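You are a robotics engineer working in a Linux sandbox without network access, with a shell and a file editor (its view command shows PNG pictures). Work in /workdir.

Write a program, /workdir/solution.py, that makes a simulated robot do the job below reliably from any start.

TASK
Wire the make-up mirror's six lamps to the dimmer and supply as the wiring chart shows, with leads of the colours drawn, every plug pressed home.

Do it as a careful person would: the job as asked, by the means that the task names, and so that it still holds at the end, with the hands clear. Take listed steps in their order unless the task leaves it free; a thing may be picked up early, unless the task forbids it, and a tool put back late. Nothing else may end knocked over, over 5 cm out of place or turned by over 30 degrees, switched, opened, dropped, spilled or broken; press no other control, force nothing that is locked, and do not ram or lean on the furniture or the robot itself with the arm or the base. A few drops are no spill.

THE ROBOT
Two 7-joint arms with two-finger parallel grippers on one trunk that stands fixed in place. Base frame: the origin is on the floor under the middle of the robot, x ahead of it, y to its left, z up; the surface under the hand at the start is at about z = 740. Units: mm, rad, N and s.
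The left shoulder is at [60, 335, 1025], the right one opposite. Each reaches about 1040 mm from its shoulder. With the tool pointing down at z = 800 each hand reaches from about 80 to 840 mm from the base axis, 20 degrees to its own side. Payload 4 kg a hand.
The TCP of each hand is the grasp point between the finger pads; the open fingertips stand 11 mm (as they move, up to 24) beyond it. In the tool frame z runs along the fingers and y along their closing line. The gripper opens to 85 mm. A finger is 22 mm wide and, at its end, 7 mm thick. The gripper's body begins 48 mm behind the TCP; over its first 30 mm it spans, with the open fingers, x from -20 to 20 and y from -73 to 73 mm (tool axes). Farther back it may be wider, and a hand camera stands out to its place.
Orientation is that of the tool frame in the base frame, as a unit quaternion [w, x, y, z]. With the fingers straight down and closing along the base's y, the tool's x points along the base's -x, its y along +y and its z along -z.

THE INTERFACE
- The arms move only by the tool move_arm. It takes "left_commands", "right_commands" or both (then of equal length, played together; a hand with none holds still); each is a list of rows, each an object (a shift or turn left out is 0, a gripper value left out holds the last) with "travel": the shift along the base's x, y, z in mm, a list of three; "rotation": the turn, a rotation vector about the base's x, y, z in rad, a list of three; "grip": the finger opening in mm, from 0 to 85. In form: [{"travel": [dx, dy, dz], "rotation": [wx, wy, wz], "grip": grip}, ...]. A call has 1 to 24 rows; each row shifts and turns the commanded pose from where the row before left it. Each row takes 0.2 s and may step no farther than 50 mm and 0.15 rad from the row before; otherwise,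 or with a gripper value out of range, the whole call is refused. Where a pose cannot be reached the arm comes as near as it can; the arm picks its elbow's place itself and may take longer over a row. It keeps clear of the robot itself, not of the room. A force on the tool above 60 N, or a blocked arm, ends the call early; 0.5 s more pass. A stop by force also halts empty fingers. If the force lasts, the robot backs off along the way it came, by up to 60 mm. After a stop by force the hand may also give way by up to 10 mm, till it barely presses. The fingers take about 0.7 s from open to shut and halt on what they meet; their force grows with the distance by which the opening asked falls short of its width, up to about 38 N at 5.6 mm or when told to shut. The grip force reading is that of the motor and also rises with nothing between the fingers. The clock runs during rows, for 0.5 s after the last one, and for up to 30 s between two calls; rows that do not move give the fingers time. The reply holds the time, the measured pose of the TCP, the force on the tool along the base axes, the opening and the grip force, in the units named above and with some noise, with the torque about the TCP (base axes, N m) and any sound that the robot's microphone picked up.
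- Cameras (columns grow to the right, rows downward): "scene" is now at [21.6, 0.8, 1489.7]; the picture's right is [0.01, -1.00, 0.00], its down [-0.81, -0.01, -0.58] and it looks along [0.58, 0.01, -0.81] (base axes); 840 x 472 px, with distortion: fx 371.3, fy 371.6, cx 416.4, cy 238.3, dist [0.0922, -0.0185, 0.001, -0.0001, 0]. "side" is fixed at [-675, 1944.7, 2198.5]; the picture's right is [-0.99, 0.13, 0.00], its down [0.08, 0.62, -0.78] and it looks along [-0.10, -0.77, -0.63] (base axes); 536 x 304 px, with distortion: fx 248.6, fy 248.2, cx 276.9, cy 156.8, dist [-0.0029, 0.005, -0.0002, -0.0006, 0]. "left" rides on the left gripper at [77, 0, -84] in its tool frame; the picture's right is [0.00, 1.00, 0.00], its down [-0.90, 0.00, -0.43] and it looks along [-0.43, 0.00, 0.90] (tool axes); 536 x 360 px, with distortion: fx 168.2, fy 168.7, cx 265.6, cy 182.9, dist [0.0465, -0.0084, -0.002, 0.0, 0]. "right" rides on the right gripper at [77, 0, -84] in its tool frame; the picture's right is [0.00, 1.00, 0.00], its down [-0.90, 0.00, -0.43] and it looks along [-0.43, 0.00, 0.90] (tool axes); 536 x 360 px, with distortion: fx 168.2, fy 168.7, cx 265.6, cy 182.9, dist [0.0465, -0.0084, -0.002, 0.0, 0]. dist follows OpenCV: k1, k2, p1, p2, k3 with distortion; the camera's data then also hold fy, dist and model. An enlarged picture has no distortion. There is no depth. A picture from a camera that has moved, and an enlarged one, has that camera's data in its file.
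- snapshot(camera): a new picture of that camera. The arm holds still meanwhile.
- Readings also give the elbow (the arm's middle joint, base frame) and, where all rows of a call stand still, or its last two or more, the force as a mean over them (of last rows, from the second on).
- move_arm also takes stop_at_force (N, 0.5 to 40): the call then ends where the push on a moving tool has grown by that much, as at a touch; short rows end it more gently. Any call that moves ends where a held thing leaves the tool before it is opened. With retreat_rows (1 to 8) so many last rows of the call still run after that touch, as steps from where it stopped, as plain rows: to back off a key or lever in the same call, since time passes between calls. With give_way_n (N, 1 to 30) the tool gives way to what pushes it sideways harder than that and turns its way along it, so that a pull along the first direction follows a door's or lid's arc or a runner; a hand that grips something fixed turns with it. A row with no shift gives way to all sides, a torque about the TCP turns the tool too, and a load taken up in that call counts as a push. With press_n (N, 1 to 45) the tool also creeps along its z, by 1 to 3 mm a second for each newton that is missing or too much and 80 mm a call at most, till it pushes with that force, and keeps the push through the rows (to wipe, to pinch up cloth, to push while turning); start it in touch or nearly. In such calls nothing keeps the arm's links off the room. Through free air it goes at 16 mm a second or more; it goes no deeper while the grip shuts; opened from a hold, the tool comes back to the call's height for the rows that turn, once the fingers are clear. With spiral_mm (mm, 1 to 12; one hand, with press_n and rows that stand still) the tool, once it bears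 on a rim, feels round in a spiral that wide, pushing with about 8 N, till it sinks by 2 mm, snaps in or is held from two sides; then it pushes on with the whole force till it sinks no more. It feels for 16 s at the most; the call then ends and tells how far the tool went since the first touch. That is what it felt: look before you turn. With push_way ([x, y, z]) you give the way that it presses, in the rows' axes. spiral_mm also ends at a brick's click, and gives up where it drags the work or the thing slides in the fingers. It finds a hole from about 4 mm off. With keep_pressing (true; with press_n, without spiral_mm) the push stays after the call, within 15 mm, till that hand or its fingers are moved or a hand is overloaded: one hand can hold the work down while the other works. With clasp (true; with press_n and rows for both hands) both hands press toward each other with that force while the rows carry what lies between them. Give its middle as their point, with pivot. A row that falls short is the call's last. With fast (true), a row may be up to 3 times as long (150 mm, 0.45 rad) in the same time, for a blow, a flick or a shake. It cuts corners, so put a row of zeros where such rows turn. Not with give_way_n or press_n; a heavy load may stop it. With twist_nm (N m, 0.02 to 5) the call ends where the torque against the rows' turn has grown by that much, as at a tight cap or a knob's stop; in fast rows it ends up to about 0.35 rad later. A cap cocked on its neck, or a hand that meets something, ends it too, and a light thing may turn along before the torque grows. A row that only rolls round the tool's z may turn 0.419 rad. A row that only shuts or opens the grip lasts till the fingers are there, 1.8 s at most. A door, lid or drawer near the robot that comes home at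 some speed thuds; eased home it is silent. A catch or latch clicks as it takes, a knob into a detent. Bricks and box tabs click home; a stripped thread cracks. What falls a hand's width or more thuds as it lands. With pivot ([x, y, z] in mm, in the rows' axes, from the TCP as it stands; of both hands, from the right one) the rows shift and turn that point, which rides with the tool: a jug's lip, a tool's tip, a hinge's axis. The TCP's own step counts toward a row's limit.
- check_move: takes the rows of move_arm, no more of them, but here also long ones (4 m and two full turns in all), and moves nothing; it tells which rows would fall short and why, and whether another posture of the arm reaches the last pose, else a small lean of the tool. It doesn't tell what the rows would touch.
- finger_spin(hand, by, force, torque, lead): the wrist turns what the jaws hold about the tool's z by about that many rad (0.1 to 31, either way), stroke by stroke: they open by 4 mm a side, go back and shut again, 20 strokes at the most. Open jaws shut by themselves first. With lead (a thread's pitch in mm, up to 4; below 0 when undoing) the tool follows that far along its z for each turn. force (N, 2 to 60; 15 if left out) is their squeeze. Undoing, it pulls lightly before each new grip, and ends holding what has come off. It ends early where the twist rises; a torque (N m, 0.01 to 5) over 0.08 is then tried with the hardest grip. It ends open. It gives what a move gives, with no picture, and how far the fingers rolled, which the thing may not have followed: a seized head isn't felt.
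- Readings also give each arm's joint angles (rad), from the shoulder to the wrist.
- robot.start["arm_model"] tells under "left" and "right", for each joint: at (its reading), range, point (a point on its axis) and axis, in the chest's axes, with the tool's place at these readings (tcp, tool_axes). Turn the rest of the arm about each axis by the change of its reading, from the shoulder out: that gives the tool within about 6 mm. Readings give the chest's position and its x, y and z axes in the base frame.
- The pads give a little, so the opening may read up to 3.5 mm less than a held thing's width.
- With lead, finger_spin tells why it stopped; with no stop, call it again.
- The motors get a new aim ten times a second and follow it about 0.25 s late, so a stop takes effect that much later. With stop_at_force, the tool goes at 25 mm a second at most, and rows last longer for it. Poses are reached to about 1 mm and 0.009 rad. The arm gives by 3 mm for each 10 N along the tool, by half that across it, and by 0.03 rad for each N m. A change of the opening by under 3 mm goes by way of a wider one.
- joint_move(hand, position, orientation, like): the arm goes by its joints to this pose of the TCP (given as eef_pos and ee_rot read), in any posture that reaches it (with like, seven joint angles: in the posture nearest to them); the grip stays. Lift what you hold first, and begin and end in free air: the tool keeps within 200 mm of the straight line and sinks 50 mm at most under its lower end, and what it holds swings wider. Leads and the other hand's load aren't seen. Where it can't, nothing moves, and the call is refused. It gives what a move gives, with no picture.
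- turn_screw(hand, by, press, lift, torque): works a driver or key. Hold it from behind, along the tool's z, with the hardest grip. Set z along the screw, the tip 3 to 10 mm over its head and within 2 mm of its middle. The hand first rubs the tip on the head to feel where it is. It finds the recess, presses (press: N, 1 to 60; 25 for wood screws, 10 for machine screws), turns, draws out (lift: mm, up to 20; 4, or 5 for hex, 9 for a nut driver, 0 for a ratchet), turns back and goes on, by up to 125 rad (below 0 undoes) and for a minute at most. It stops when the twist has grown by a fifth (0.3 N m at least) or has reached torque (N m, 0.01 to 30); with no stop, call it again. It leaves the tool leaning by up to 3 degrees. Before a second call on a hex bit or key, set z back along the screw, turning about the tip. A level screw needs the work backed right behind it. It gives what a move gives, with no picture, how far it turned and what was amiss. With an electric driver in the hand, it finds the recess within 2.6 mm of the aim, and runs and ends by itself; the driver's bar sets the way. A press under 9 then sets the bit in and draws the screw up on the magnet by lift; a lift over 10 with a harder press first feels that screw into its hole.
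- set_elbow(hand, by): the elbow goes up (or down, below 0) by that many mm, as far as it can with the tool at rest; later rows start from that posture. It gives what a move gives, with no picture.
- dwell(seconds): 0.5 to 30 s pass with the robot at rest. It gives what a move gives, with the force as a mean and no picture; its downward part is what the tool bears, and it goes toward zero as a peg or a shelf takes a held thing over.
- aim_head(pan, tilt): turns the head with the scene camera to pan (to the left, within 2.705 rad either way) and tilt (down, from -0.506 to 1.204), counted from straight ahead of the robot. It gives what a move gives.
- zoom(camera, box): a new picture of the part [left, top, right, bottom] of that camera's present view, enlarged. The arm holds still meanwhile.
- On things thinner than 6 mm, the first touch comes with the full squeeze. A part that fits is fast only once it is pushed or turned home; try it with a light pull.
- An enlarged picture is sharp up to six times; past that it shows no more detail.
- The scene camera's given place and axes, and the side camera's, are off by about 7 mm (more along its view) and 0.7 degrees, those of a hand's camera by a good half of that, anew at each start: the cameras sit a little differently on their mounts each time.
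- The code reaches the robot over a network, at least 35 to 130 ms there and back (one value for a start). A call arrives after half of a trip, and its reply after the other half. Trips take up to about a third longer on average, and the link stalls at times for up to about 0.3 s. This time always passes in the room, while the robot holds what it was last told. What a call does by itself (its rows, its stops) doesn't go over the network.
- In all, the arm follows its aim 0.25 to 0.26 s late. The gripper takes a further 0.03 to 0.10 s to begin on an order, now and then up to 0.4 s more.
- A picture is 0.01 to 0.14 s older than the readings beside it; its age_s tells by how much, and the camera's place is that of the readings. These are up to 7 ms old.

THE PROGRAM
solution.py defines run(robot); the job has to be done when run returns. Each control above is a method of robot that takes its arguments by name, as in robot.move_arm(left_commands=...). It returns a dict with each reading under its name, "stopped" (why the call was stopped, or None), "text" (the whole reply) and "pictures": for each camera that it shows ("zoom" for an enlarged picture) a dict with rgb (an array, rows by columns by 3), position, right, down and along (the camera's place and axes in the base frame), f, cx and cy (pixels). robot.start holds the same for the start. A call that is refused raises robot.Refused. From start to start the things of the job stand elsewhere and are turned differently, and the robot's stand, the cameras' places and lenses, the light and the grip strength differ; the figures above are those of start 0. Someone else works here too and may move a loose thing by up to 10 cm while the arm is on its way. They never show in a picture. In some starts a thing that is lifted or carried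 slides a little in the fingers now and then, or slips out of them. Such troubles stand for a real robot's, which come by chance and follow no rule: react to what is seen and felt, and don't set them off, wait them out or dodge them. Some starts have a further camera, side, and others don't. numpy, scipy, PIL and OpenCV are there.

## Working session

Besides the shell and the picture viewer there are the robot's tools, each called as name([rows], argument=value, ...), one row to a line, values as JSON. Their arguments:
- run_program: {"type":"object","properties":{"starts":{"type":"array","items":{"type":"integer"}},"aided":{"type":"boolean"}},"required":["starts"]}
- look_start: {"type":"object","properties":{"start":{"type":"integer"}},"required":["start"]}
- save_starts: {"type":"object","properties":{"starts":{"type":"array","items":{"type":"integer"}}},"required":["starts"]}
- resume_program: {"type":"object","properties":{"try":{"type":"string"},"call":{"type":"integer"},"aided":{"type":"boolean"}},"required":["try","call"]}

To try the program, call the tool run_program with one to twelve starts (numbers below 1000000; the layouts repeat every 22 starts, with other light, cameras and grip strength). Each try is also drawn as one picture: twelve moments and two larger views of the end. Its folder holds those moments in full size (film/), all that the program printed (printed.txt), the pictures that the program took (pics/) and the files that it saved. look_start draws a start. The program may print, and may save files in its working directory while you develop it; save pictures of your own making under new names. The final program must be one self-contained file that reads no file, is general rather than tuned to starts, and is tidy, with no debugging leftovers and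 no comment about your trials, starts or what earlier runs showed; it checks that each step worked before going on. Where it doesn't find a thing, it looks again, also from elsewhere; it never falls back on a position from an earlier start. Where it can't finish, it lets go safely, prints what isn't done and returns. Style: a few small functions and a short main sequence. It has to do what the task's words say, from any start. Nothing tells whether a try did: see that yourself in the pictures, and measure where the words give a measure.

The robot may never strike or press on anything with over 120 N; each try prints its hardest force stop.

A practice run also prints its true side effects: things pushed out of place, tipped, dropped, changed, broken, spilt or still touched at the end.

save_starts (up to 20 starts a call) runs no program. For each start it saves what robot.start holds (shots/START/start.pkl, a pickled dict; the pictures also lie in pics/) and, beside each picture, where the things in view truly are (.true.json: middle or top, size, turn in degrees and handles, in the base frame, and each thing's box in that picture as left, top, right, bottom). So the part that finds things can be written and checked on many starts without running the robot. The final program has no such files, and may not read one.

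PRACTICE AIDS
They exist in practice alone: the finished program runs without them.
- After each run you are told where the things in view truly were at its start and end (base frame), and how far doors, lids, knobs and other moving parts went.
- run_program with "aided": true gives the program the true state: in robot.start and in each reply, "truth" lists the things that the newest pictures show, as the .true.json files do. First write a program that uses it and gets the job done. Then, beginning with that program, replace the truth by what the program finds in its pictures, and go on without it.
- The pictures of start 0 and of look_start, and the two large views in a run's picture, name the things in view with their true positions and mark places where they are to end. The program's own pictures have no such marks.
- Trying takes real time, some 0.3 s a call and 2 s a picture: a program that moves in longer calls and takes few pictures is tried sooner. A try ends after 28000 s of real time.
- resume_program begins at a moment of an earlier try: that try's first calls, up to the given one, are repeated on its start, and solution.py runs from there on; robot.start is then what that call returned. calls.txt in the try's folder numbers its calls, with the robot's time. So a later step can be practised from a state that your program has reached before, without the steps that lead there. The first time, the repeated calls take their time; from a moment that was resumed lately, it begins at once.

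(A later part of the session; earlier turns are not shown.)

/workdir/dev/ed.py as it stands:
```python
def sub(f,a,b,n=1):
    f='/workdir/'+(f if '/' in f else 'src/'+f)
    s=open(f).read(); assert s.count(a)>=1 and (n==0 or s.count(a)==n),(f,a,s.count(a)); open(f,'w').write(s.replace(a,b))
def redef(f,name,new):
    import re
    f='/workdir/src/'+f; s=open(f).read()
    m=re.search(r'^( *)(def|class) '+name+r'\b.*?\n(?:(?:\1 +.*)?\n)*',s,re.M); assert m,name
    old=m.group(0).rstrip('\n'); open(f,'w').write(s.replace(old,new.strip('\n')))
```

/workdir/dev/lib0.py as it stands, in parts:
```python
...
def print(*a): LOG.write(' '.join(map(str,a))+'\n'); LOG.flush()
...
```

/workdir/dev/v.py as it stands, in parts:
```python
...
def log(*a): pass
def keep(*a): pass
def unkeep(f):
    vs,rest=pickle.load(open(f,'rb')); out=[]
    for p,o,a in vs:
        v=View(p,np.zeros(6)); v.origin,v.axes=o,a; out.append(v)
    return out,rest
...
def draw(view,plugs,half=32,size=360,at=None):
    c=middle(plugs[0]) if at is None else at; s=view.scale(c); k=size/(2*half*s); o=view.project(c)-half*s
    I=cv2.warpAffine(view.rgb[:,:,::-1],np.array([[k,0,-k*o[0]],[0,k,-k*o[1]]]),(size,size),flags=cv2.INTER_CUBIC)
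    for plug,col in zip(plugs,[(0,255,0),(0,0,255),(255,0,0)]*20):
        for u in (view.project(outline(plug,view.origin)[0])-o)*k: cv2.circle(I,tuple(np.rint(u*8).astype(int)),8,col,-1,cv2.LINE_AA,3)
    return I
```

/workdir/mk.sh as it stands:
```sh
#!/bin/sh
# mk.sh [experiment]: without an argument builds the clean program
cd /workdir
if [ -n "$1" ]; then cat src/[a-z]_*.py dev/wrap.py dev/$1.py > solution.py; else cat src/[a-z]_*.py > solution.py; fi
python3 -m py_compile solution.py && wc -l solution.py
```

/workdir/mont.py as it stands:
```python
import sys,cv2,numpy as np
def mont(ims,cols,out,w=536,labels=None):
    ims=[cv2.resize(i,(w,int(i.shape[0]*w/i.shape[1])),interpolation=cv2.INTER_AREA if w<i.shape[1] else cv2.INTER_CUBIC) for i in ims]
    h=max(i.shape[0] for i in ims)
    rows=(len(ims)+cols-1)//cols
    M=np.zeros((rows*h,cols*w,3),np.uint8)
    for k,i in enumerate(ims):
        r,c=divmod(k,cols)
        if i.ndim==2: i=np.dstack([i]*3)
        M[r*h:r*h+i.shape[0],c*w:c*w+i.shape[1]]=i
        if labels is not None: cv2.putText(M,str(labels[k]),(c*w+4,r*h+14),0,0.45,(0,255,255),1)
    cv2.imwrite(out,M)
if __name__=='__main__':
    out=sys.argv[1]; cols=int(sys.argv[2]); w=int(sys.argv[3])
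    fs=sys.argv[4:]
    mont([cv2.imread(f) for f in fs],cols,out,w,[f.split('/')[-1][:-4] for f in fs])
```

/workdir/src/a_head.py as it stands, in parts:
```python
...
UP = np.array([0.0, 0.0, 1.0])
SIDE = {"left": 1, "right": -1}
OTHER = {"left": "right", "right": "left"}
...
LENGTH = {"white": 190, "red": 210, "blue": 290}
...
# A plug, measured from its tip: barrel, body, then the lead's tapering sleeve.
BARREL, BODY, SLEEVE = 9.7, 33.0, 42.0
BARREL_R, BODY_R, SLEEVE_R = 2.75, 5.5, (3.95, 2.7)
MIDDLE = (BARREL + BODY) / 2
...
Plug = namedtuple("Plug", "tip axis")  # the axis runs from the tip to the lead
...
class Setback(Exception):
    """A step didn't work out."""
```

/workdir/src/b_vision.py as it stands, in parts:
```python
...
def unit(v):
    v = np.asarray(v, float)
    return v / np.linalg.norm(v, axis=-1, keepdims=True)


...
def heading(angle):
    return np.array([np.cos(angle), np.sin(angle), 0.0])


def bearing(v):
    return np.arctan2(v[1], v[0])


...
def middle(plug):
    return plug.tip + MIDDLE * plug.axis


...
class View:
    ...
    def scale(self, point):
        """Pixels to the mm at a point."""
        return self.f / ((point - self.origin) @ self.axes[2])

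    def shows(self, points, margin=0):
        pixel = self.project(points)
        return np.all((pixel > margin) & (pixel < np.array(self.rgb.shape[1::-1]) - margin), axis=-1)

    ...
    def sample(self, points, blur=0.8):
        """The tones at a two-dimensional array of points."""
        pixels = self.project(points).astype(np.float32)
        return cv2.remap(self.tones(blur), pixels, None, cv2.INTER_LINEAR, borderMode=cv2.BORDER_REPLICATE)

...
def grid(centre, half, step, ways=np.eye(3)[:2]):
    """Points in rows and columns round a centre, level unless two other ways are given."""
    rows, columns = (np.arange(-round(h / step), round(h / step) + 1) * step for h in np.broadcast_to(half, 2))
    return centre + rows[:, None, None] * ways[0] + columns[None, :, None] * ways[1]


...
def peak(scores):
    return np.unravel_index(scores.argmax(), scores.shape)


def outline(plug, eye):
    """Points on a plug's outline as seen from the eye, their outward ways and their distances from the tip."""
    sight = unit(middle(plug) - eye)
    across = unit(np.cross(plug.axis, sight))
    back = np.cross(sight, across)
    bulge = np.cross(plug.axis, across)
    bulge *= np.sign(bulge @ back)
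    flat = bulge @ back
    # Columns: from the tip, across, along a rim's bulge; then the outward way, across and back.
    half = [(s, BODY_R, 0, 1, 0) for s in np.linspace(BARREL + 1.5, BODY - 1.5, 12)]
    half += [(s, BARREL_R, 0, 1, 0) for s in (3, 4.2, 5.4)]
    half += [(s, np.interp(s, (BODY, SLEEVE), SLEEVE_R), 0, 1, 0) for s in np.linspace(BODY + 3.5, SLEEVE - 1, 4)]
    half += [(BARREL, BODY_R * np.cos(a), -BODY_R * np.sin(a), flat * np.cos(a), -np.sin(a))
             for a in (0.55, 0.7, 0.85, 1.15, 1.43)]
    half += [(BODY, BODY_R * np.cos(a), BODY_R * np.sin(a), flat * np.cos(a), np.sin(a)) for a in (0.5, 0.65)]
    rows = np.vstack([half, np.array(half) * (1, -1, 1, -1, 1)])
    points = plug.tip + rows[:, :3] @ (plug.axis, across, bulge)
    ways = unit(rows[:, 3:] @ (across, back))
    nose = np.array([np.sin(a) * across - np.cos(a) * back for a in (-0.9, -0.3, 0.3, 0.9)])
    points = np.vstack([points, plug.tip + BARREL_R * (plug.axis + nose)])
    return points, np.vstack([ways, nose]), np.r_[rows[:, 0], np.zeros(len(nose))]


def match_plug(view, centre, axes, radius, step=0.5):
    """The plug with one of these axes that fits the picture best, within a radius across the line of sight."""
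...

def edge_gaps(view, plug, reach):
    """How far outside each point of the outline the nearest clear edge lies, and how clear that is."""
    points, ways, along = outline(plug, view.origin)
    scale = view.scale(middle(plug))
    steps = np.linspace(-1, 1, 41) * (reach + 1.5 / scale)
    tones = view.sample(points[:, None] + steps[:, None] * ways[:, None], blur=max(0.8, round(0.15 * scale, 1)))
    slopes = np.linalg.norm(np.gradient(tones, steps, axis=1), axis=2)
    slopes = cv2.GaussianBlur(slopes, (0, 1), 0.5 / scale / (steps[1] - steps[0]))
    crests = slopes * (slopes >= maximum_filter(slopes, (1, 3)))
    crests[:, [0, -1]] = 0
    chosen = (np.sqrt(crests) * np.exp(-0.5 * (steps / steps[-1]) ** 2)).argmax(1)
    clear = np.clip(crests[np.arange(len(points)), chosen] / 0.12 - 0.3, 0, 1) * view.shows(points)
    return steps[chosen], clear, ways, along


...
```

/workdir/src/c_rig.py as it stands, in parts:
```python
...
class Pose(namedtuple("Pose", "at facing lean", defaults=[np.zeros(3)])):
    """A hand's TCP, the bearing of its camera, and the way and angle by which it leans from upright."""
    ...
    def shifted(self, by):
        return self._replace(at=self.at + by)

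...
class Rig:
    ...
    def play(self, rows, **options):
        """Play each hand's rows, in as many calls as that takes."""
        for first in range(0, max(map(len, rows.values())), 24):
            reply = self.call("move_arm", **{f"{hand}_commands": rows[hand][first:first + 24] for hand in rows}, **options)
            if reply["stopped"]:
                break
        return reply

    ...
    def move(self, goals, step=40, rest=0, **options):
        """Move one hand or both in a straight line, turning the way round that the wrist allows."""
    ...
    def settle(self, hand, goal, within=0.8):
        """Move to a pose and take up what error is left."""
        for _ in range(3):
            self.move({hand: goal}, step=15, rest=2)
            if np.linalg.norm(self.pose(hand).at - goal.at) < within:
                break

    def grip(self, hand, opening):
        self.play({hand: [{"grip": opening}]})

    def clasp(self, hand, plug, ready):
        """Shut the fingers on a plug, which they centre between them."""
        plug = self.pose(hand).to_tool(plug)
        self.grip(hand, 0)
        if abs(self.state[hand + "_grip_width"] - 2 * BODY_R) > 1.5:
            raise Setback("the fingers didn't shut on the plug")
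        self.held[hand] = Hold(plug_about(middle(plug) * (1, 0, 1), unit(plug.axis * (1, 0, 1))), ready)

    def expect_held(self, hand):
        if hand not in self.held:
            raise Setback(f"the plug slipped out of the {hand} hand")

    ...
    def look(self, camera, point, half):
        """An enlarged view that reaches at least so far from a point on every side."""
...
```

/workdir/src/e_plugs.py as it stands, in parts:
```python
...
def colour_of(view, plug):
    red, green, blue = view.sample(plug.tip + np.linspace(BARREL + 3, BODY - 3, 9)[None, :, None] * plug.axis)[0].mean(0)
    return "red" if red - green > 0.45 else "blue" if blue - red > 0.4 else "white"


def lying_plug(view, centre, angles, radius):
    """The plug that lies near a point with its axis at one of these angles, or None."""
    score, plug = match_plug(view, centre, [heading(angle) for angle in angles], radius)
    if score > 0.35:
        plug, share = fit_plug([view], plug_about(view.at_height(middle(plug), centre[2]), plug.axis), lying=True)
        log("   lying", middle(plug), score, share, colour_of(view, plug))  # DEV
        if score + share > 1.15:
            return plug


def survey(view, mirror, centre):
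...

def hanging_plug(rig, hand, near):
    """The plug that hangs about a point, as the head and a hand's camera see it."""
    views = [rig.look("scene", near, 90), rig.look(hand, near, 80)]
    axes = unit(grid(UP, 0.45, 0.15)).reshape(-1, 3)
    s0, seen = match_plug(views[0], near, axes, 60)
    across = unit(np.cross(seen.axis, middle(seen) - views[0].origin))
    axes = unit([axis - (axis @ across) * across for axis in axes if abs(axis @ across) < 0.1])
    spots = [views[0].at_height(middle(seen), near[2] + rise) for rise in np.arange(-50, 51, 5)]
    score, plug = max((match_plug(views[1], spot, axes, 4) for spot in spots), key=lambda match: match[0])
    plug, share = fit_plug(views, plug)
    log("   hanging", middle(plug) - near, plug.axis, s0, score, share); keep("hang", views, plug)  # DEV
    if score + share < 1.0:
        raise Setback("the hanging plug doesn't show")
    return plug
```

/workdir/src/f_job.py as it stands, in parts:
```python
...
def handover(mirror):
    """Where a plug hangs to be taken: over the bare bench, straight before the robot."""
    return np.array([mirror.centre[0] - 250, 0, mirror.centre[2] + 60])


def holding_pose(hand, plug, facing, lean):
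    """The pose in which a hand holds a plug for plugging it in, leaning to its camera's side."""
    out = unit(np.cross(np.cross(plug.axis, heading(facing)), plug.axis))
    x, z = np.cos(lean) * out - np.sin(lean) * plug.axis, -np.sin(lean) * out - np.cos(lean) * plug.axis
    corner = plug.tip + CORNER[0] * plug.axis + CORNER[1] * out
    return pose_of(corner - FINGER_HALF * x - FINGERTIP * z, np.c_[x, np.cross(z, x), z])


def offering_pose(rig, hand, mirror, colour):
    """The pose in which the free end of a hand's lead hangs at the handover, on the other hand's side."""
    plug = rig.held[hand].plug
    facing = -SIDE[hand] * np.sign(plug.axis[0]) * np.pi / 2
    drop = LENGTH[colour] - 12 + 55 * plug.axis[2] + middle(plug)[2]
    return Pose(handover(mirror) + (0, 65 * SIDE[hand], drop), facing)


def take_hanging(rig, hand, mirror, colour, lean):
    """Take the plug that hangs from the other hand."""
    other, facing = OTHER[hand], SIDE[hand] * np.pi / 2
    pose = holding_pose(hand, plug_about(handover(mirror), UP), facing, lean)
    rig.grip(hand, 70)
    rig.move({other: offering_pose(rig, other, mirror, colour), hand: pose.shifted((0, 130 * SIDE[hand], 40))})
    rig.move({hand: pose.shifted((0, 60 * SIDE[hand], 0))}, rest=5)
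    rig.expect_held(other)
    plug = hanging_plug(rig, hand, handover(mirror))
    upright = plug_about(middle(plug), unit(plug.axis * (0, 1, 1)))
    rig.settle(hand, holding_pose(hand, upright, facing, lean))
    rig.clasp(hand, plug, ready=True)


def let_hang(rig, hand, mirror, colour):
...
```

```bash
cd /workdir && grep -v "lying\|zoom" runs/012_start0/log.txt | sed 's/F\[[^]]*\]//g; s/move_arm //; s/, / /g' | cut -c1-200; cat > dev/kv.py <<'E'
from v import *
ims=[];lab=[]
for f in sys.argv[1:]:
    vs,rest=unkeep(f); p=Plug(*rest[0])
    for v in vs: ims.append(draw(v,[p],40,380)); lab.append(f.split('start')[-1][:-4])
mont(ims,min(len(ims),6),'/workdir/v/b.png',380 if len(ims)<6 else 300,lab)
E
python3 dev/kv.py runs/012_start0/hang*.pkl; python3 mont.py v/a.png 3 600 $(ls runs/012_start0/pics/*zoom.png | tail -5)
```

```text
  # 1 aim_head t 1.10  
  # 2 snapshot {'camera': 'scene'}
  # 3 t 6.50 L [400.0 470.6 1020.8]  w84.7 q[-0.4 0.2 0.0 1.8 -0.0 1.2 0.4] ey363 R [421.2 -334.5 1020.1]  w85.3 q[-0.6 0.2 -0.7 1.8 0.1 1.2 -0.1] ey-383  
  # 4 joint_move t 9.10 R [420.1 -335.4 1019.5]  w85.3 q[-0.1 0.2 -0.1 1.8 0.0 1.2 0.0] ey-340  
  # 8 t 14.70 L [556.4 13.6 895.5]  w84.7 q[0.1 0.8 -0.5 1.4 -0.1 0.8 1.2] ey318  
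  # 10 t 19.00 L [499.2 -39.6 904.5]  w84.7 q[1.0 0.6 0.3 1.6 0.1 0.7 -0.7] ey126  
  # 12 t 21.50 L [511.0 -56.3 922.8]  w84.7 q[0.8 0.8 0.3 1.1 -0.2 1.3 -0.8] ey116  
  # 14 t 25.40 L [552.4 -75.8 956.5]  w84.7 q[0.8 0.6 0.4 1.4 -0.7 0.9 -1.7] ey157  
  # 16 t 27.90 L [558.7 -99.6 922.1]  w84.7 q[0.9 1.0 0.6 0.6 -0.4 1.6 -2.1] ey53  
  # 18 t 31.90 L [400.7 471.3 1021.8]  w84.7 q[-0.4 0.2 0.0 1.7 -0.0 1.2 0.4] ey360 R [420.0 -335.3 1019.7]  w85.3 q[-0.1 0.2 -0.1 1.8 0.0 1.2 0.0] ey-342  
  # 19 t 35.70 R [559.2 -165.6 905.2]  w85.3 q[-0.2 0.7 -0.5 1.6 -0.2 0.9 1.5] ey-398  
  # 21 t 40.00 R [503.2 -117.1 908.5]  w85.3 q[0.9 0.4 0.4 1.9 -0.0 0.5 -0.3] ey-202  
  # 23 t 42.50 R [511.3 -100.8 927.9]  w85.3 q[0.7 0.6 0.4 1.5 -0.2 1.1 -0.4] ey-183  
  # 25 t 46.40 R [552.2 -81.5 956.0]  w85.3 q[0.6 0.5 0.5 1.6 -0.8 1.0 -1.3] ey-210  
  # 27 t 48.90 R [560.2 -58.8 922.4]  w85.3 q[0.9 0.8 0.7 1.2 -0.4 1.3 -1.8] ey-101  
  # 29 t 52.20 L [398.3 469.2 1018.9]  w84.7 q[-0.4 0.2 0.1 1.8 -0.0 1.2 0.4] ey360 R [420.3 -335.3 1019.9]  w85.3 q[0.4 0.2 0.5 1.8 -0.1 1.2 0.1] ey-311  
  # 30 joint_move t 54.50 R [419.8 -335.1 1020.2]  w85.3 q[-0.1 0.2 -0.0 1.8 0.0 1.2 0.0] ey-336  
MIRROR [599.23 -78.72 773.96] 0.13 [ 3.87 -7.75 -5.12 -0.33  1.59 -0.49] [-2.5   3.32 -0.45 -0.27 -0.1  -0.07] [ 2.62  2.67  1.91 -0.2   0.25  0.71]
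LEAD Lead(colour='white' left='5 IN' right='4 OUT') {'left': array([95. 25.]) 'right': array([-90.  25.])}
  # 31 t 55.40 L [399.7 469.2 1019.7]  w84.7 q[-0.4 0.2 0.1 1.8 -0.0 1.2 0.4] ey360 R [420.3 -335.0 1019.7]  w85.3 q[-0.1 0.2 -0.0 1.8 0.0 1.2 0.0] ey-338  
   choose 2.33 left Plug(tip=array([353.84 186.56 745.16]) axis=array([ 0.44  0.9  -0.  ])) 1 0.00
  # 36 t 62.60 L [399.7 469.2 1019.8]  w50.4 q[-0.3 0.2 0.1 1.8 -0.0 1.2 0.4] ey360  
  # 37 t 65.00 L [363.3 204.7 966.2]  w50.4 q[1.0 0.2 0.7 2.0 -0.1 1.0 -1.3] ey274  
  # 38 t 67.30 L [363.8 207.8 823.8]  w50.4 q[0.8 0.5 0.5 2.2 -0.4 0.6 -1.0] ey200  
  # 40 t 68.70 L [363.8 207.8 823.8]  w22.4 q[0.8 0.5 0.5 2.2 -0.4 0.6 -1.0] ey200  
  # 41 t 70.60 L [361.2 202.9 776.9]  w22.4 q[0.7 0.6 0.4 2.3 -0.6 0.4 -0.9] ey187  
  # 42 t 71.80 L [362.1 204.2 779.1]  w22.4 q[0.7 0.6 0.4 2.3 -0.6 0.4 -0.9] ey189  
  # 43 t 73.10 L [363.3 203.3 764.9]  w22.4 q[0.7 0.6 0.4 2.2 -0.6 0.4 -0.9] ey183 {'stop_at_force': 8} 
  # 44 t 74.30 L [363.0 203.4 764.7]  w10.6 q[0.7 0.6 0.4 2.2 -0.6 0.4 -0.9] ey182  
  # 45 t 77.20 L [362.2 202.7 1033.8]  w10.6 q[1.1 0.1 0.7 1.8 -0.0 1.2 -1.4] ey302  
  # 46 t 78.00 L [350.5 203.0 1035.3]  w10.6 q[1.1 0.0 0.7 1.9 -0.0 1.2 -1.4] ey318  
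  # 47 t 79.00 R [420.3 -335.2 1019.7]  w70.3 q[-0.1 0.2 -0.0 1.8 0.0 1.2 0.0] ey-338  
  # 48 t 83.50 L [347.1 64.2 1032.1]  w10.6 q[1.0 0.2 0.3 1.7 -0.1 1.3 0.9] ey253 R [350.1 -133.5 897.8]  w70.3 q[0.2 0.3 -0.1 2.2 -0.7 0.7 -1.2] ey-319  
  # 49 t 85.70 R [348.8 -64.4 855.7]  w70.3 q[0.3 0.4 -0.2 2.2 -0.9 0.4 -1.2] ey-286  
   hanging [-12.71   7.    -4.5 ] [ 0.12 -0.16  0.98] 0.62 0.74 0.75
  # 52 t 88.40 R [336.8 -1.0 849.7]  w70.3 q[0.1 0.6 -0.5 2.3 -1.3 0.3 -0.9] ey-312  
  # 53 t 89.60 R [335.7 -1.1 850.9]  w70.3 q[0.1 0.6 -0.5 2.3 -1.3 0.3 -0.9] ey-308  
  # 54 t 90.90 R [336.6 -1.0 849.7]  w70.3 q[0.1 0.6 -0.5 2.3 -1.3 0.3 -0.9] ey-310  
  # 55 t 92.30 R [336.6 -0.7 849.7]  w10.8 q[0.1 0.6 -0.5 2.3 -1.3 0.3 -0.9] ey-310  
  # 56 t 94.90 L [350.7 71.1 918.9]  w10.6 q[0.2 0.3 0.0 2.3 -1.2 0.8 2.3] ey309 R [348.5 -65.2 924.1]  w10.8 q[1.0 0.3 0.4 1.9 -0.2 0.9 -2.1] ey-208  
  # 57 t 96.50 L [348.3 44.5 857.5]  w10.6 q[0.2 0.5 -0.1 2.3 -1.4 0.6 2.6] ey285 R [350.9 -64.3 982.7]  w10.8 q[1.0 0.3 0.4 1.8 -0.1 1.1 -2.2] ey-233  
  # 58 t 98.00 L [348.5 44.5 857.7]  w69.9 q[0.2 0.5 -0.1 2.3 -1.4 0.6 2.6] ey285  
  # 59 t 99.20 L [350.5 145.3 890.0]  w69.9 q[-0.0 0.4 0.1 2.3 -1.1 0.8 2.6] ey337  
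  # 60 t 100.00 L [350.2 145.3 890.1]  w69.9 q[-0.0 0.4 0.1 2.3 -1.1 0.8 2.6] ey337  
  # 61 t 105.40 L [348.6 133.8 896.3]  w69.9 q[0.7 0.3 0.6 2.3 -0.9 0.8 -1.0] ey261 R [348.4 -64.0 982.3]  w10.8 q[1.0 0.3 0.4 1.8 -0.1 1.1 -2.2] ey-233  
  # 62 t 107.60 L [348.4 63.2 856.9]  w69.9 q[0.8 0.4 0.4 2.2 -1.1 0.6 -1.0] ey215  
   hanging [ -4.11 -20.51  -5.86] [-0.04 -0.31  0.95] 0.68 0.43 0.16
```

View /workdir/v/a.png

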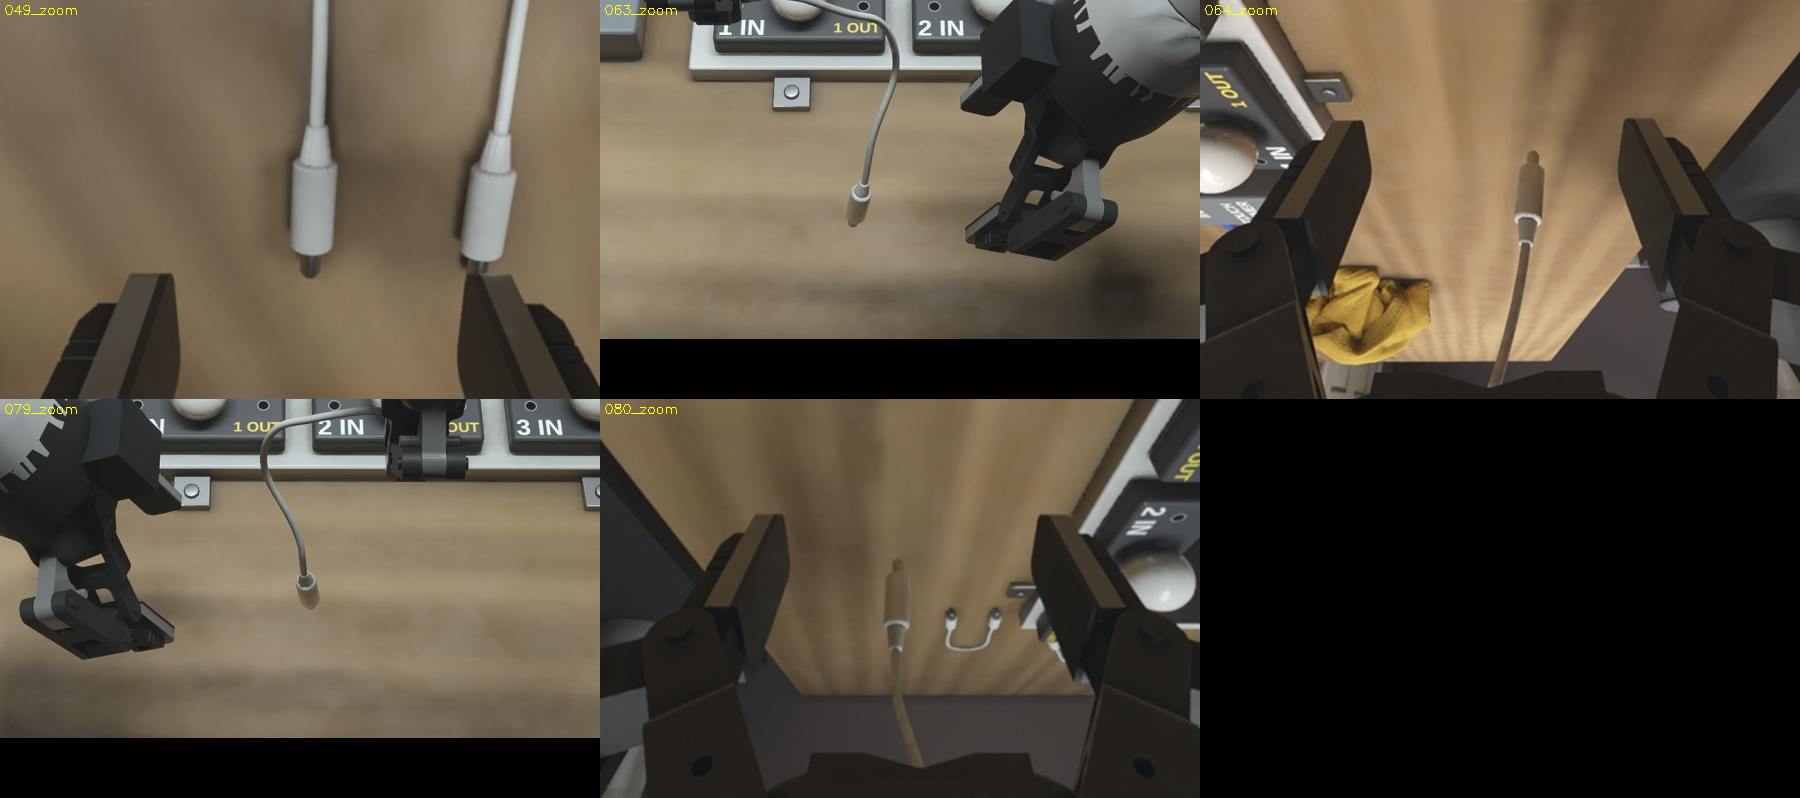

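View /workdir/v/b.png

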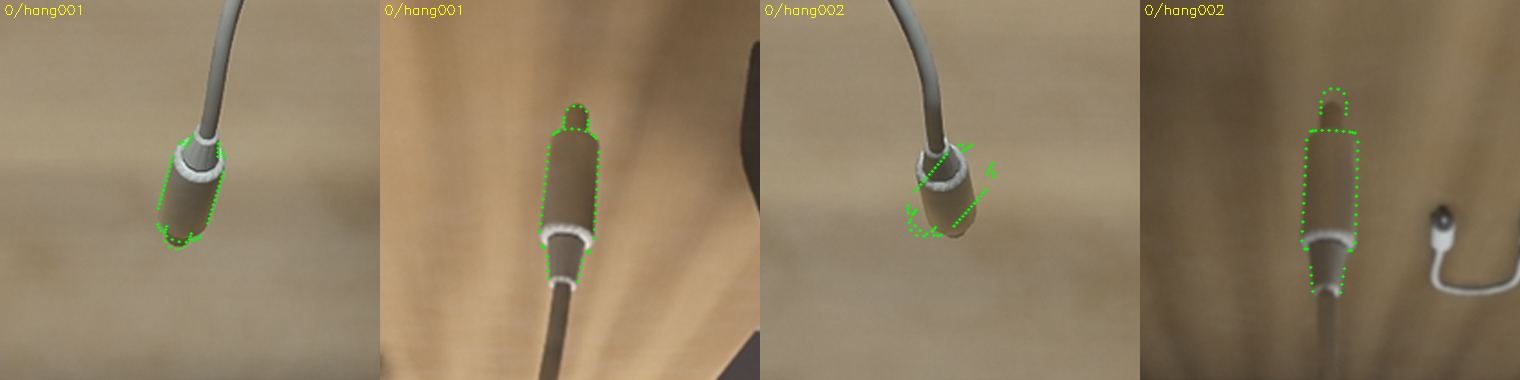

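```bash
cd /workdir/dev && cat > t7.py <<'E'
from v import *
ims=[]
near=np.array([349.2,0,834])
for f in ('hang001','hang002'):
    vs,rest=unkeep(f'/workdir/runs/012_start0/{f}.pkl'); p=Plug(*rest[0])
    axes = unit(grid(UP, 0.45, 0.15)).reshape(-1, 3)
    s0, seen = match_plug(vs[0], near, axes, 60); print(s0,seen, vs[0].scale(near), vs[1].scale(near))
    for v in vs:
        c=middle(p); sight=unit(c-v.origin); a=unit(np.cross(sight,UP)); b=np.cross(sight,a)
        T=v.sample(grid(c,(30,15),.1,np.array([b,a])))
        m=T.mean(2); ch=T[...,2]-T[...,0]
        ims+= [np.uint8(np.clip(128+250*(m-np.median(m)),0,255)),np.uint8(np.clip(128+500*(ch-np.median(ch)),0,255))]
mont(ims,8,'/workdir/v/a.png',230)
E
python3 t7.py
```

```text
0.6178896 Plug(tip=array([337.49,  10.14, 807.21]), axis=array([ 0.  , -0.15,  0.99])) 2.6195689799021644 2.303913645360598
0.6759674 Plug(tip=array([349.06, -20.52, 810.06]), axis=array([-0.41,  0.  ,  0.91])) 2.6195689799021644 2.257105480960461
```

View /workdir/v/a.png

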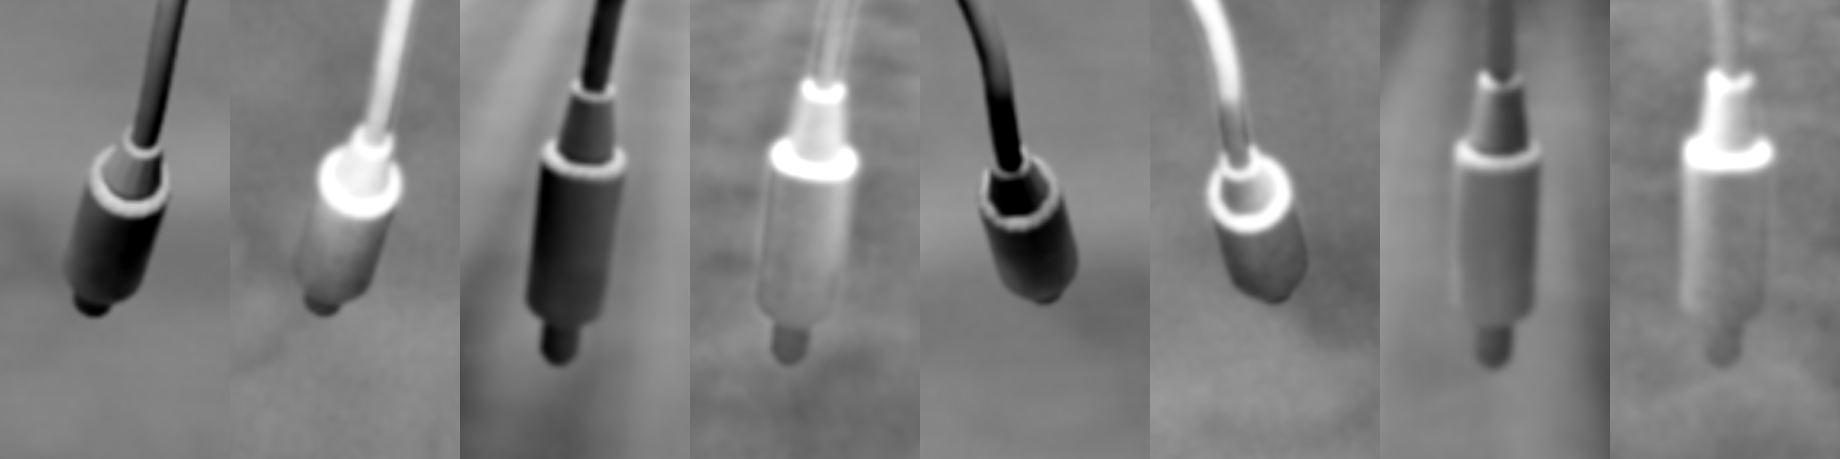

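```bash
cd /workdir/dev && python3 - <<'E'
from ed import *
import re
s=open('/workdir/src/b_vision.py').read()
i=s.index('def edge_gaps'); open('/workdir/dev/fitold.py','w').write(s[i:]); open('/workdir/src/b_vision.py','w').write(s[:i].rstrip()+'\n')
redef('b_vision.py','outline','''
def outline(plug, eye):
    """Points on the edges that a plug shows to the eye, and the outward way at each."""
    sight = unit(middle(plug) - eye)
    across = unit(np.cross(plug.axis, sight))
    toward = np.cross(plug.axis, across)
    end_on, side_on = plug.axis @ sight, -toward @ sight
    sides = [(s, BODY_R) for s in np.linspace(BARREL + 1.5, BODY - 1.5, round(3 + 8 * side_on))]
    sides += [(s, np.interp(s, (BODY, SLEEVE), SLEEVE_R)) for s in (37, 39, 41)]
    sides += [(s, BARREL_R) for s in (3, 4.2, 5.4) if (BARREL - s) * side_on > -BODY_R * end_on]
    # A rim: its distance from the tip, its radius, and angles round it that are negative toward the tip.
    rims = [(BARREL, BODY_R, (-0.55, -0.7, -0.85, -1.15, -1.43)), (BODY, BODY_R, (0.5, 0.65))]
    if plug.axis[2] > 0.5:  # lit from above, the steps of an upright plug are bright rings
        rims += [(BODY, BODY_R, -np.linspace(0.2, 1.4, 5)), (BODY + 0.5, SLEEVE_R[0], (-0.4, -0.85, -1.3)),
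                 (SLEEVE - 0.3, SLEEVE_R[1], (-0.6, -1.2))]
    flip = np.copysign(1, end_on)
    half = [(s, r, 0, 1, 0) for s, r in sides]
    half += [(s, r * np.cos(a), r * np.sin(a) * flip, abs(end_on) * np.cos(a), np.sin(a)) for s, r, angles in rims for a in angles]
    half += [(BARREL_R * (1 - side_on * np.cos(a)), BARREL_R * np.sin(a), -BARREL_R * end_on * np.cos(a), np.sin(a), -np.cos(a))
             for a in (0.3, 0.9)]
    rows = np.vstack([half, np.array(half) * (1, -1, 1, -1, 1)])
    return plug.tip + rows[:, :3] @ (plug.axis, across, toward), unit(rows[:, 3:] @ (across, np.cross(sight, across)))
''')
redef('b_vision.py','match_plug','''
def match_plug(view, guesses, radius, step=0.5):
    """The guess that fits the picture best when shifted across the line of sight, so shifted, after its score."""
    centre = np.mean([middle(guess) for guess in guesses], axis=0)
    first = unit(np.cross(centre - view.origin, view.axes[0]))
    ways = np.array([first, unit(np.cross(centre - view.origin, first))])
    border = round(34 / step)
    screen = grid(centre, radius + border * step, step, ways)
    tones = view.sample(screen, blur=max(0.7, round(0.35 * view.scale(centre), 1)))
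    slopes = np.gradient(tones, step, axis=0) + 1j * np.gradient(tones, step, axis=1)
    steepness = np.linalg.norm(slopes, axis=2)
    edges = (slopes ** 2).sum(2) / (steepness + 0.03) ** 2 * view.shows(screen)
    size = len(screen) - 2 * border
    best = (-1.0, None)
    for guess in guesses:
        points, outward = outline(guess, view.origin)
        points = view.origin + (points - view.origin) * (view.scale(points) / view.scale(centre))[:, None]
        points = view.origin + (points - view.origin) * (np.sum((centre - view.origin) ** 2) / ((points - view.origin) @ (centre - view.origin)))[:, None]
        corners = np.rint((points - centre) @ ways.T / step).astype(int) + border
        weights = ((outward @ ways.T @ (1, -1j)) ** 2).astype(np.complex64)
        scores = sum((w * edges[i:i + size, j:j + size]).real for w, (i, j) in zip(weights, corners)) / len(points)
        if scores.max() > best[0]:
            i, j = peak(scores)
            best = (scores.max(), Plug(guess.tip + screen[i + border, j + border] - centre, guess.axis))
    return best
''')
sub('b_vision.py','''        points = view.origin + (points - view.origin) * (view.scale(points) / view.scale(centre))[:, None]
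        points = view.origin + (points - view.origin) * (np.sum((centre - view.origin) ** 2) / ((points - view.origin) @ (centre - view.origin)))[:, None]
        corners = np.rint((points - centre) @ ways.T / step).astype(int) + border
''','''        points = view.onto(points, centre, centre - view.origin)
        corners = np.rint((points - centre) @ ways.T / step).astype(int) + border
''')
redef('b_vision.py','at_height','''
    def onto(self, points, anchor, normal=UP):
        """Where the lines of sight through some points meet a plane."""
        sights = points - self.origin
        return self.origin + sights * ((anchor - self.origin) @ normal / (sights @ normal))[..., None]
''')
redef('b_vision.py','plug_about','''
def plug_about(point, axis, from_tip=MIDDLE):
    return Plug(point - from_tip * axis, axis)
''')
redef('e_plugs.py','lying_plug','''
def lying_plug(view, centre, angles, radius):
    """The plug that lies near a point with its axis at one of these angles, or None."""
    for radius, step in ((radius, 0.6), (1.5, 0.3)):
        score, plug = match_plug(view, [plug_about(centre, heading(angle)) for angle in angles], radius, step)
        centre, angles = view.onto(middle(plug), centre), bearing(plug.axis) + np.linspace(-0.1, 0.1, 9)
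    plug = plug_about(centre, plug.axis)
    log("   lying", middle(plug), score, colour_of(view, plug))  # DEV
    return plug if score > 0.55 else None
''')
redef('e_plugs.py','hanging_plug','''
def hanging_plug(views, near):
    """The plug that hangs about a point, as the head and a hand's camera see it."""
    def tilted(ring, axis, most, step):
        return [plug_about(ring, axis, BODY) for axis in unit(grid(axis, most, step)).reshape(-1, 3)]

    def ring_of(match):
        return match[1].tip + BODY * match[1].axis

    ring = ring_of(match_plug(views[0], tilted(near, UP, (0.15, 0.45), 0.15), 65))
    spots = [views[0].onto(ring, near + rise * UP) for rise in range(-40, 61, 10)]
    match = max((match_plug(views[1], tilted(spot, UP, (0.36, 0.36), 0.12), 6) for spot in spots), key=lambda match: match[0])
    ring, axis = ring_of(match), match[1].axis
    for most, radius, step in ((0.7, 8, 0.5), (0.2, 3, 0.3), (0.06, 1.5, 0.2)):
        # Each view tells a line of sight to the ring, and a plane through it in which the axis lies.
        scores, normals, rows, wanted = [], [], [], []
        for view in views:
            across = unit(np.cross(axis, ring - view.origin))
            guesses = [plug_about(ring, unit(axis + by * across), BODY) for by in np.linspace(-most, most, 21)]
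            match = match_plug(view, guesses, radius, step)
            sight = unit(ring_of(match) - view.origin)
            scores.append(match[0])
            normals.append(np.cross(match[1].axis, sight))
            rows.append(np.eye(3) - np.outer(sight, sight))
            wanted.append(rows[-1] @ view.origin)
        ring, axis = np.linalg.solve(sum(rows), sum(wanted)), unit(np.cross(*normals))
        axis *= np.sign(axis[2])
    plug = plug_about(ring, axis, BODY)
    log("   hanging", middle(plug) - near, plug.axis, *scores, "gap", 2 * np.linalg.norm(rows[0] @ ring - wanted[0])); keep("hang", views, plug, near)  # DEV
    if min(scores) < 0.4:
        raise Setback("the hanging plug doesn't show")
    return plug
''')
sub('f_job.py','hanging_plug(rig, hand, handover(mirror))','hanging_plug([rig.look(camera, handover(mirror), 85) for camera in ("scene", hand)], handover(mirror))')
E
cat > t7.py <<'E'
import v as V
from v import *
V.log=lambda *a: print(*[round(float(x),2) if isinstance(x,(float,np.floating)) else x for x in a])
ims=[];lab=[]
def kp(n,vs,p,*r):
    for v in vs: ims.append(draw(v,[p],30,380)); lab.append(f.split('start')[-1][:-4])
V.keep=kp
for f in sys.argv[1:]:
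    vs,rest=unkeep(f); t=time.time()
    try: hanging_plug(vs,rest[1] if len(rest)>1 else np.array([349.2,0,834]))
    except Setback as e: print(e)
print(time.time()-t)
mont(ims,min(len(ims),8),'/workdir/v/b.png',380 if len(ims)<6 else 230,lab)
E
python3 t7.py ../runs/012_start0/hang*.pkl
```

```text
   hanging [-12.41   6.9   -4.6 ] [ 0.12 -0.18  0.98] 0.75 0.71 gap 0.95
   hanging [ -4.29 -19.66  -5.41] [-0.01  0.11  0.99] 0.74 0.64 gap 0.3
0.5589807033538818
```

View /workdir/v/b.png

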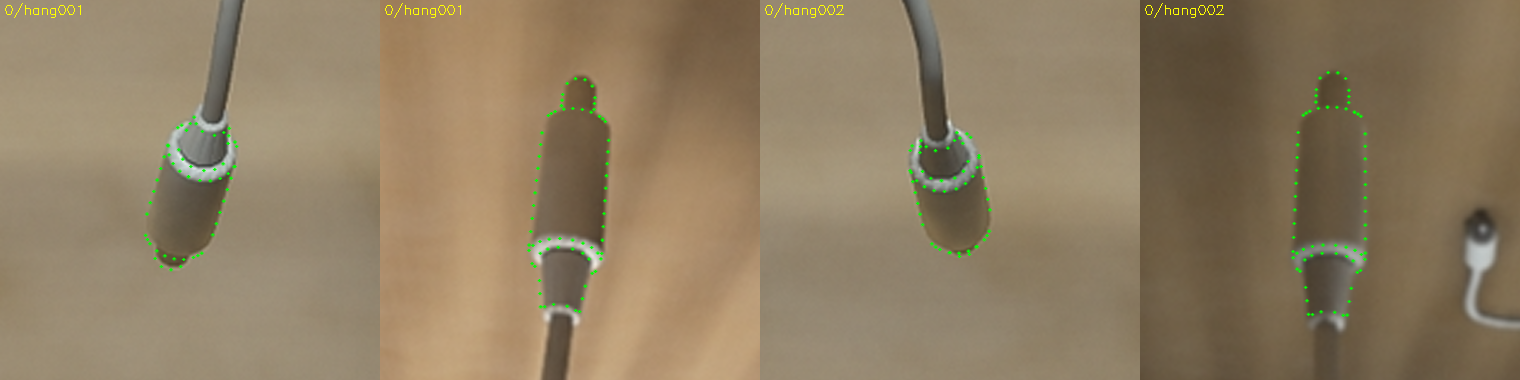

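```bash
cd /workdir/dev && python3 - <<'E'
from ed import *
sub('a_head.py','9.7, 33.0, 42.0','9.7, 33.3, 42.3')
sub('b_vision.py','SLEEVE - 0.3','SLEEVE')
sub('a_head.py','STILL =','OUTWARD = {"left": 1.25, "right": -1.25}  # the bearings to which the hands lean at the handover\nSTILL =')
sub('f_job.py','mirror.centre[2] + 60]','mirror.centre[2] + 85]')
redef('f_job.py','offering_pose','''
def offering_pose(rig, hand, mirror, colour):
    """The pose in which the free end of a hand's lead hangs at the handover, on the other hand's side."""
    plug = rig.held[hand].plug
    aside = 60 + 15 * plug.axis[2]
    drop = LENGTH[colour] - 7 + 55 * plug.axis[2] + middle(plug)[2]
    return Pose(handover(mirror) + (0, aside * SIDE[hand], drop), -SIDE[hand] * np.sign(plug.axis[0]) * np.pi / 2)
''')
redef('f_job.py','take_hanging','''
def take_hanging(rig, hand, mirror, colour, lean):
    """Take the plug that hangs from the other hand."""
    other, spot, out = OTHER[hand], handover(mirror), heading(OUTWARD[hand])
    pose = holding_pose(hand, plug_about(spot, UP), OUTWARD[hand], lean)
    rig.grip(hand, 70)
    rig.move({other: offering_pose(rig, other, mirror, colour), hand: pose.shifted(120 * out + 30 * UP)})
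    rig.move({hand: pose.shifted(55 * out)}, rest=5)
    rig.expect_held(other)
    plug = hanging_plug([rig.look(camera, spot, 85) for camera in ("scene", hand)], spot)
    between = plug_about(middle(plug), unit((plug.axis @ out) * out + plug.axis * UP))
    rig.settle(hand, holding_pose(hand, between, OUTWARD[hand], lean))
    rig.clasp(hand, plug, ready=True)
''')
E
cd .. && ./mk.sh x2 && cat > lg.sh <<'E'
#!/bin/sh
# lg.sh try [first line pattern]
grep -v "lying\|zoom" /workdir/runs/$1/log.txt | sed -n "/${2:-MIRROR}/,\$p" | sed 's/move_arm //; s/, / /g; s/\([0-9][0-9]\)\.[0-9]\([] ]\)/\1\2/g' | cut -c1-${3:-230}
E
chmod +x lg.sh
```

```text
738 solution.py
```

run_program(starts=[0], aided=true)

```text
start 0: the program crashed; ended at 111 s after 65 calls; force stops 0; side effects: ml white0 b is still touched; ml white0 is still touched; picture: runs/013_start0/film.png
truly, at the start (base frame, mm): red link lead middle [781.0, 303.0, 743.0]; red barrel plug middle [744.0, 236.0, 745.0], turned -17.0 degrees; red barrel plug middle [787.0, 227.0, 745.0], turned 176.0 degrees; blue link lead middle [613.0, 367.0, 742.0]; blue barrel plug middle [578.0, 278.0, 745.0], turned -8.0 degrees; blue barrel plug middle [622.0, 272.0, 745.0], turned 171.0 degrees; white link lead middle [412.0, 252.0, 743.0]; white barrel plug middle [361.0, 203.0, 745.0], turned -33.0 degrees; white barrel plug middle [399.0, 182.0, 745.0], turned 157.0 degrees; white link lead middle [421.0, -347.0, 743.0]; white barrel plug middle [395.0, -280.0, 745.0], turned 7.0 degrees; white barrel plug middle [439.0, -278.0, 745.0], turned 178.0 degrees; white link lead middle [564.0, -404.0, 743.0]; white barrel plug middle [518.0, -350.0, 745.0], turned 27.0 degrees; white barrel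 plug middle [558.0, -333.0, 745.0], turned -162.0 degrees; white link lead middle [657.0, -440.0, 743.0]
truly, at the end (base frame, mm): red link lead middle [781.0, 303.0, 743.0]; red barrel plug middle [744.0, 236.0, 745.0], turned -17.0 degrees; red barrel plug middle [787.0, 227.0, 745.0], turned 176.0 degrees; blue link lead middle [613.0, 367.0, 742.0]; blue barrel plug middle [578.0, 278.0, 745.0], turned -8.0 degrees; blue barrel plug middle [622.0, 272.0, 745.0], turned 171.0 degrees; white link lead middle [351.0, -20.0, 955.0]; white barrel plug middle [338.0, -32.0, 845.0], turned 125.0 degrees; white barrel plug middle [349.0, -53.0, 993.0], turned -155.0 degrees; white link lead middle [421.0, -347.0, 743.0]; white barrel plug middle [395.0, -280.0, 745.0], turned 7.0 degrees; white barrel plug middle [439.0, -278.0, 745.0], turned 178.0 degrees; white link lead middle [564.0, -404.0, 743.0]; white barrel plug middle [518.0, -350.0, 745.0], turned 27.0 degrees; white barrel plug middle [558.0, -333.0, 745.0], turned -162.0 degrees; white link lead middle [657.0, -440.0, 743.0]
Traceback (most recent call last):
  File "solution.py", line 737, in run
    wire(rig, mirror, CHART[i], CHART[:i])
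    ~~~~^^^^^^^^^^^^^^^^^^^^^^^^^^^^^^^^^^
  File "solution.py", line 678, in wire
    take_hanging(rig, empty[0], mirror, lead.colour, plans[empty[0]][1])
    ~~~~~~~~~~~~^^^^^^^^^^^^^^^^^^^^^^^^^^^^^^^^^^^^^^^^^^^^^^^^^^^^^^^^
  File "solution.py", line 607, in take_hanging
    rig.clasp(hand, plug, ready=True)
    ~~~~~~~~~^^^^^^^^^^^^^^^^^^^^^^^^
  File "solution.py", line 295, in clasp
    raise Setback("the fingers didn't shut on the plug")
<run_path>.Setback: the fingers didn't shut on the plug
```

```bash
cd /workdir && ./lg.sh 013_start0 "# 47 "; python3 dev/kv.py runs/013_start0/hang*.pkl; python3 mont.py v/a.png 3 600 $(ls runs/013_start0/pics/*zoom.png | tail -2) $(ls runs/013_start0/film/* | tail -1); ls runs/013_start0/film
```

```text
  # 47 t 83.90 L [348 57 1060] F[-0.4 0.1 -0.1] w11 q[1.0 0.2 0.3 1.6 -0.1 1.4 0.9] ey252 R [387 -118 911] F[-0.6 -0.7 -0.1] w70 q[0.2 0.4 -0.0 2.0 -0.5 0.9 -1.1] ey-304  
  # 48 t 86.00 R [367 -54 880] F[-0.3 -0.3 0.7] w70 q[0.3 0.4 -0.1 2.0 -0.6 0.7 -1.2] ey-272  
   hanging [-10.73  -4.29   0.04] [ 0.13 -0.14  0.98] 0.73 0.66 gap 0.71
  # 51 t 88.60 R [341 -13 880] F[0.4 0.8 -0.1] w70 q[0.2 0.5 -0.2 2.1 -0.8 0.7 -1.0] ey-284  
  # 52 t 89.90 R [340 -11 879] F[-0.1 0.2 0.0] w70 q[0.2 0.5 -0.2 2.1 -0.9 0.7 -1.0] ey-284  
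  # 53 t 91.10 R [341 -11 880] F[1.0 0.5 0.0] w70 q[0.2 0.5 -0.2 2.1 -0.8 0.7 -1.0] ey-288  
  # 54 t 92.50 R [340 -11 880] F[-0.2 0.6 0.0] w11 q[0.2 0.5 -0.2 2.1 -0.8 0.7 -1.0] ey-287  
  # 55 t 94.80 L [349 71 943] F[-0.1 -0.6 -0.4] w11 q[0.3 0.3 0.2 2.2 -1.1 0.9 2.2] ey302 R [350 -46 954] F[0.3 -1.3 -0.7] w11 q[1.1 0.3 0.5 1.8 -0.2 1.1 -2.2] ey-204  
  # 56 t 96.20 L [348 44 884] F[0.5 -0.3 0.5] w11 q[0.3 0.4 0.1 2.3 -1.4 0.7 2.5] ey274 R [348 -46 1013] F[1.1 -0.3 -0.1] w11 q[1.1 0.3 0.5 1.7 -0.1 1.2 -2.2] ey-226  
  # 57 t 97.70 L [348 44 884] F[-0.1 0.2 -0.1] w70 q[0.3 0.4 0.1 2.3 -1.4 0.7 2.5] ey274  
  # 58 t 98.90 L [348 145 911] F[-0.8 0.3 0.4] w70 q[0.1 0.3 0.2 2.3 -1.0 0.9 2.5] ey323  
  # 59 t 99.70 L [348 145 911] F[0.6 0.2 -0.1] w70 q[0.1 0.3 0.2 2.3 -1.0 0.9 2.5] ey323  
  # 60 t 104.60 L [389 118 913] F[0.3 0.8 0.5] w70 q[0.7 0.4 0.7 2.0 -0.8 1.1 -0.9] ey212 R [347 -46 1015] F[0.6 0.3 0.4] w11 q[1.1 0.3 0.5 1.7 -0.1 1.2 -2.2] ey-228  
  # 61 t 106.70 L [368 56 879] F[-0.3 0.0 -0.1] w70 q[0.9 0.5 0.6 2.0 -0.9 1.0 -0.9] ey181  
   hanging [1.99 3.17 4.61] [-0.01  0.02  1.  ] 0.77 0.55 gap 0.27
  # 64 t 109.30 L [352 7.0 885] F[-0.3 0.1 0.7] w70 q[1.0 0.5 0.6 2.0 -1.0 0.9 -1.0] ey167  
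  # 65 t 111.00 L [352 7.1 885] F[0.2 -1.0 0.7] w0.0 q[1.0 0.5 0.6 2.0 -1.0 0.9 -1.0] ey168  
00_0s.png
01_7s.png
02_15s.png
03_28s.png
04_43s.png
05_55s.png
06_61s.png
07_72s.png
08_84s.png
09_96s.png
10_105s.png
11_111s.png
```

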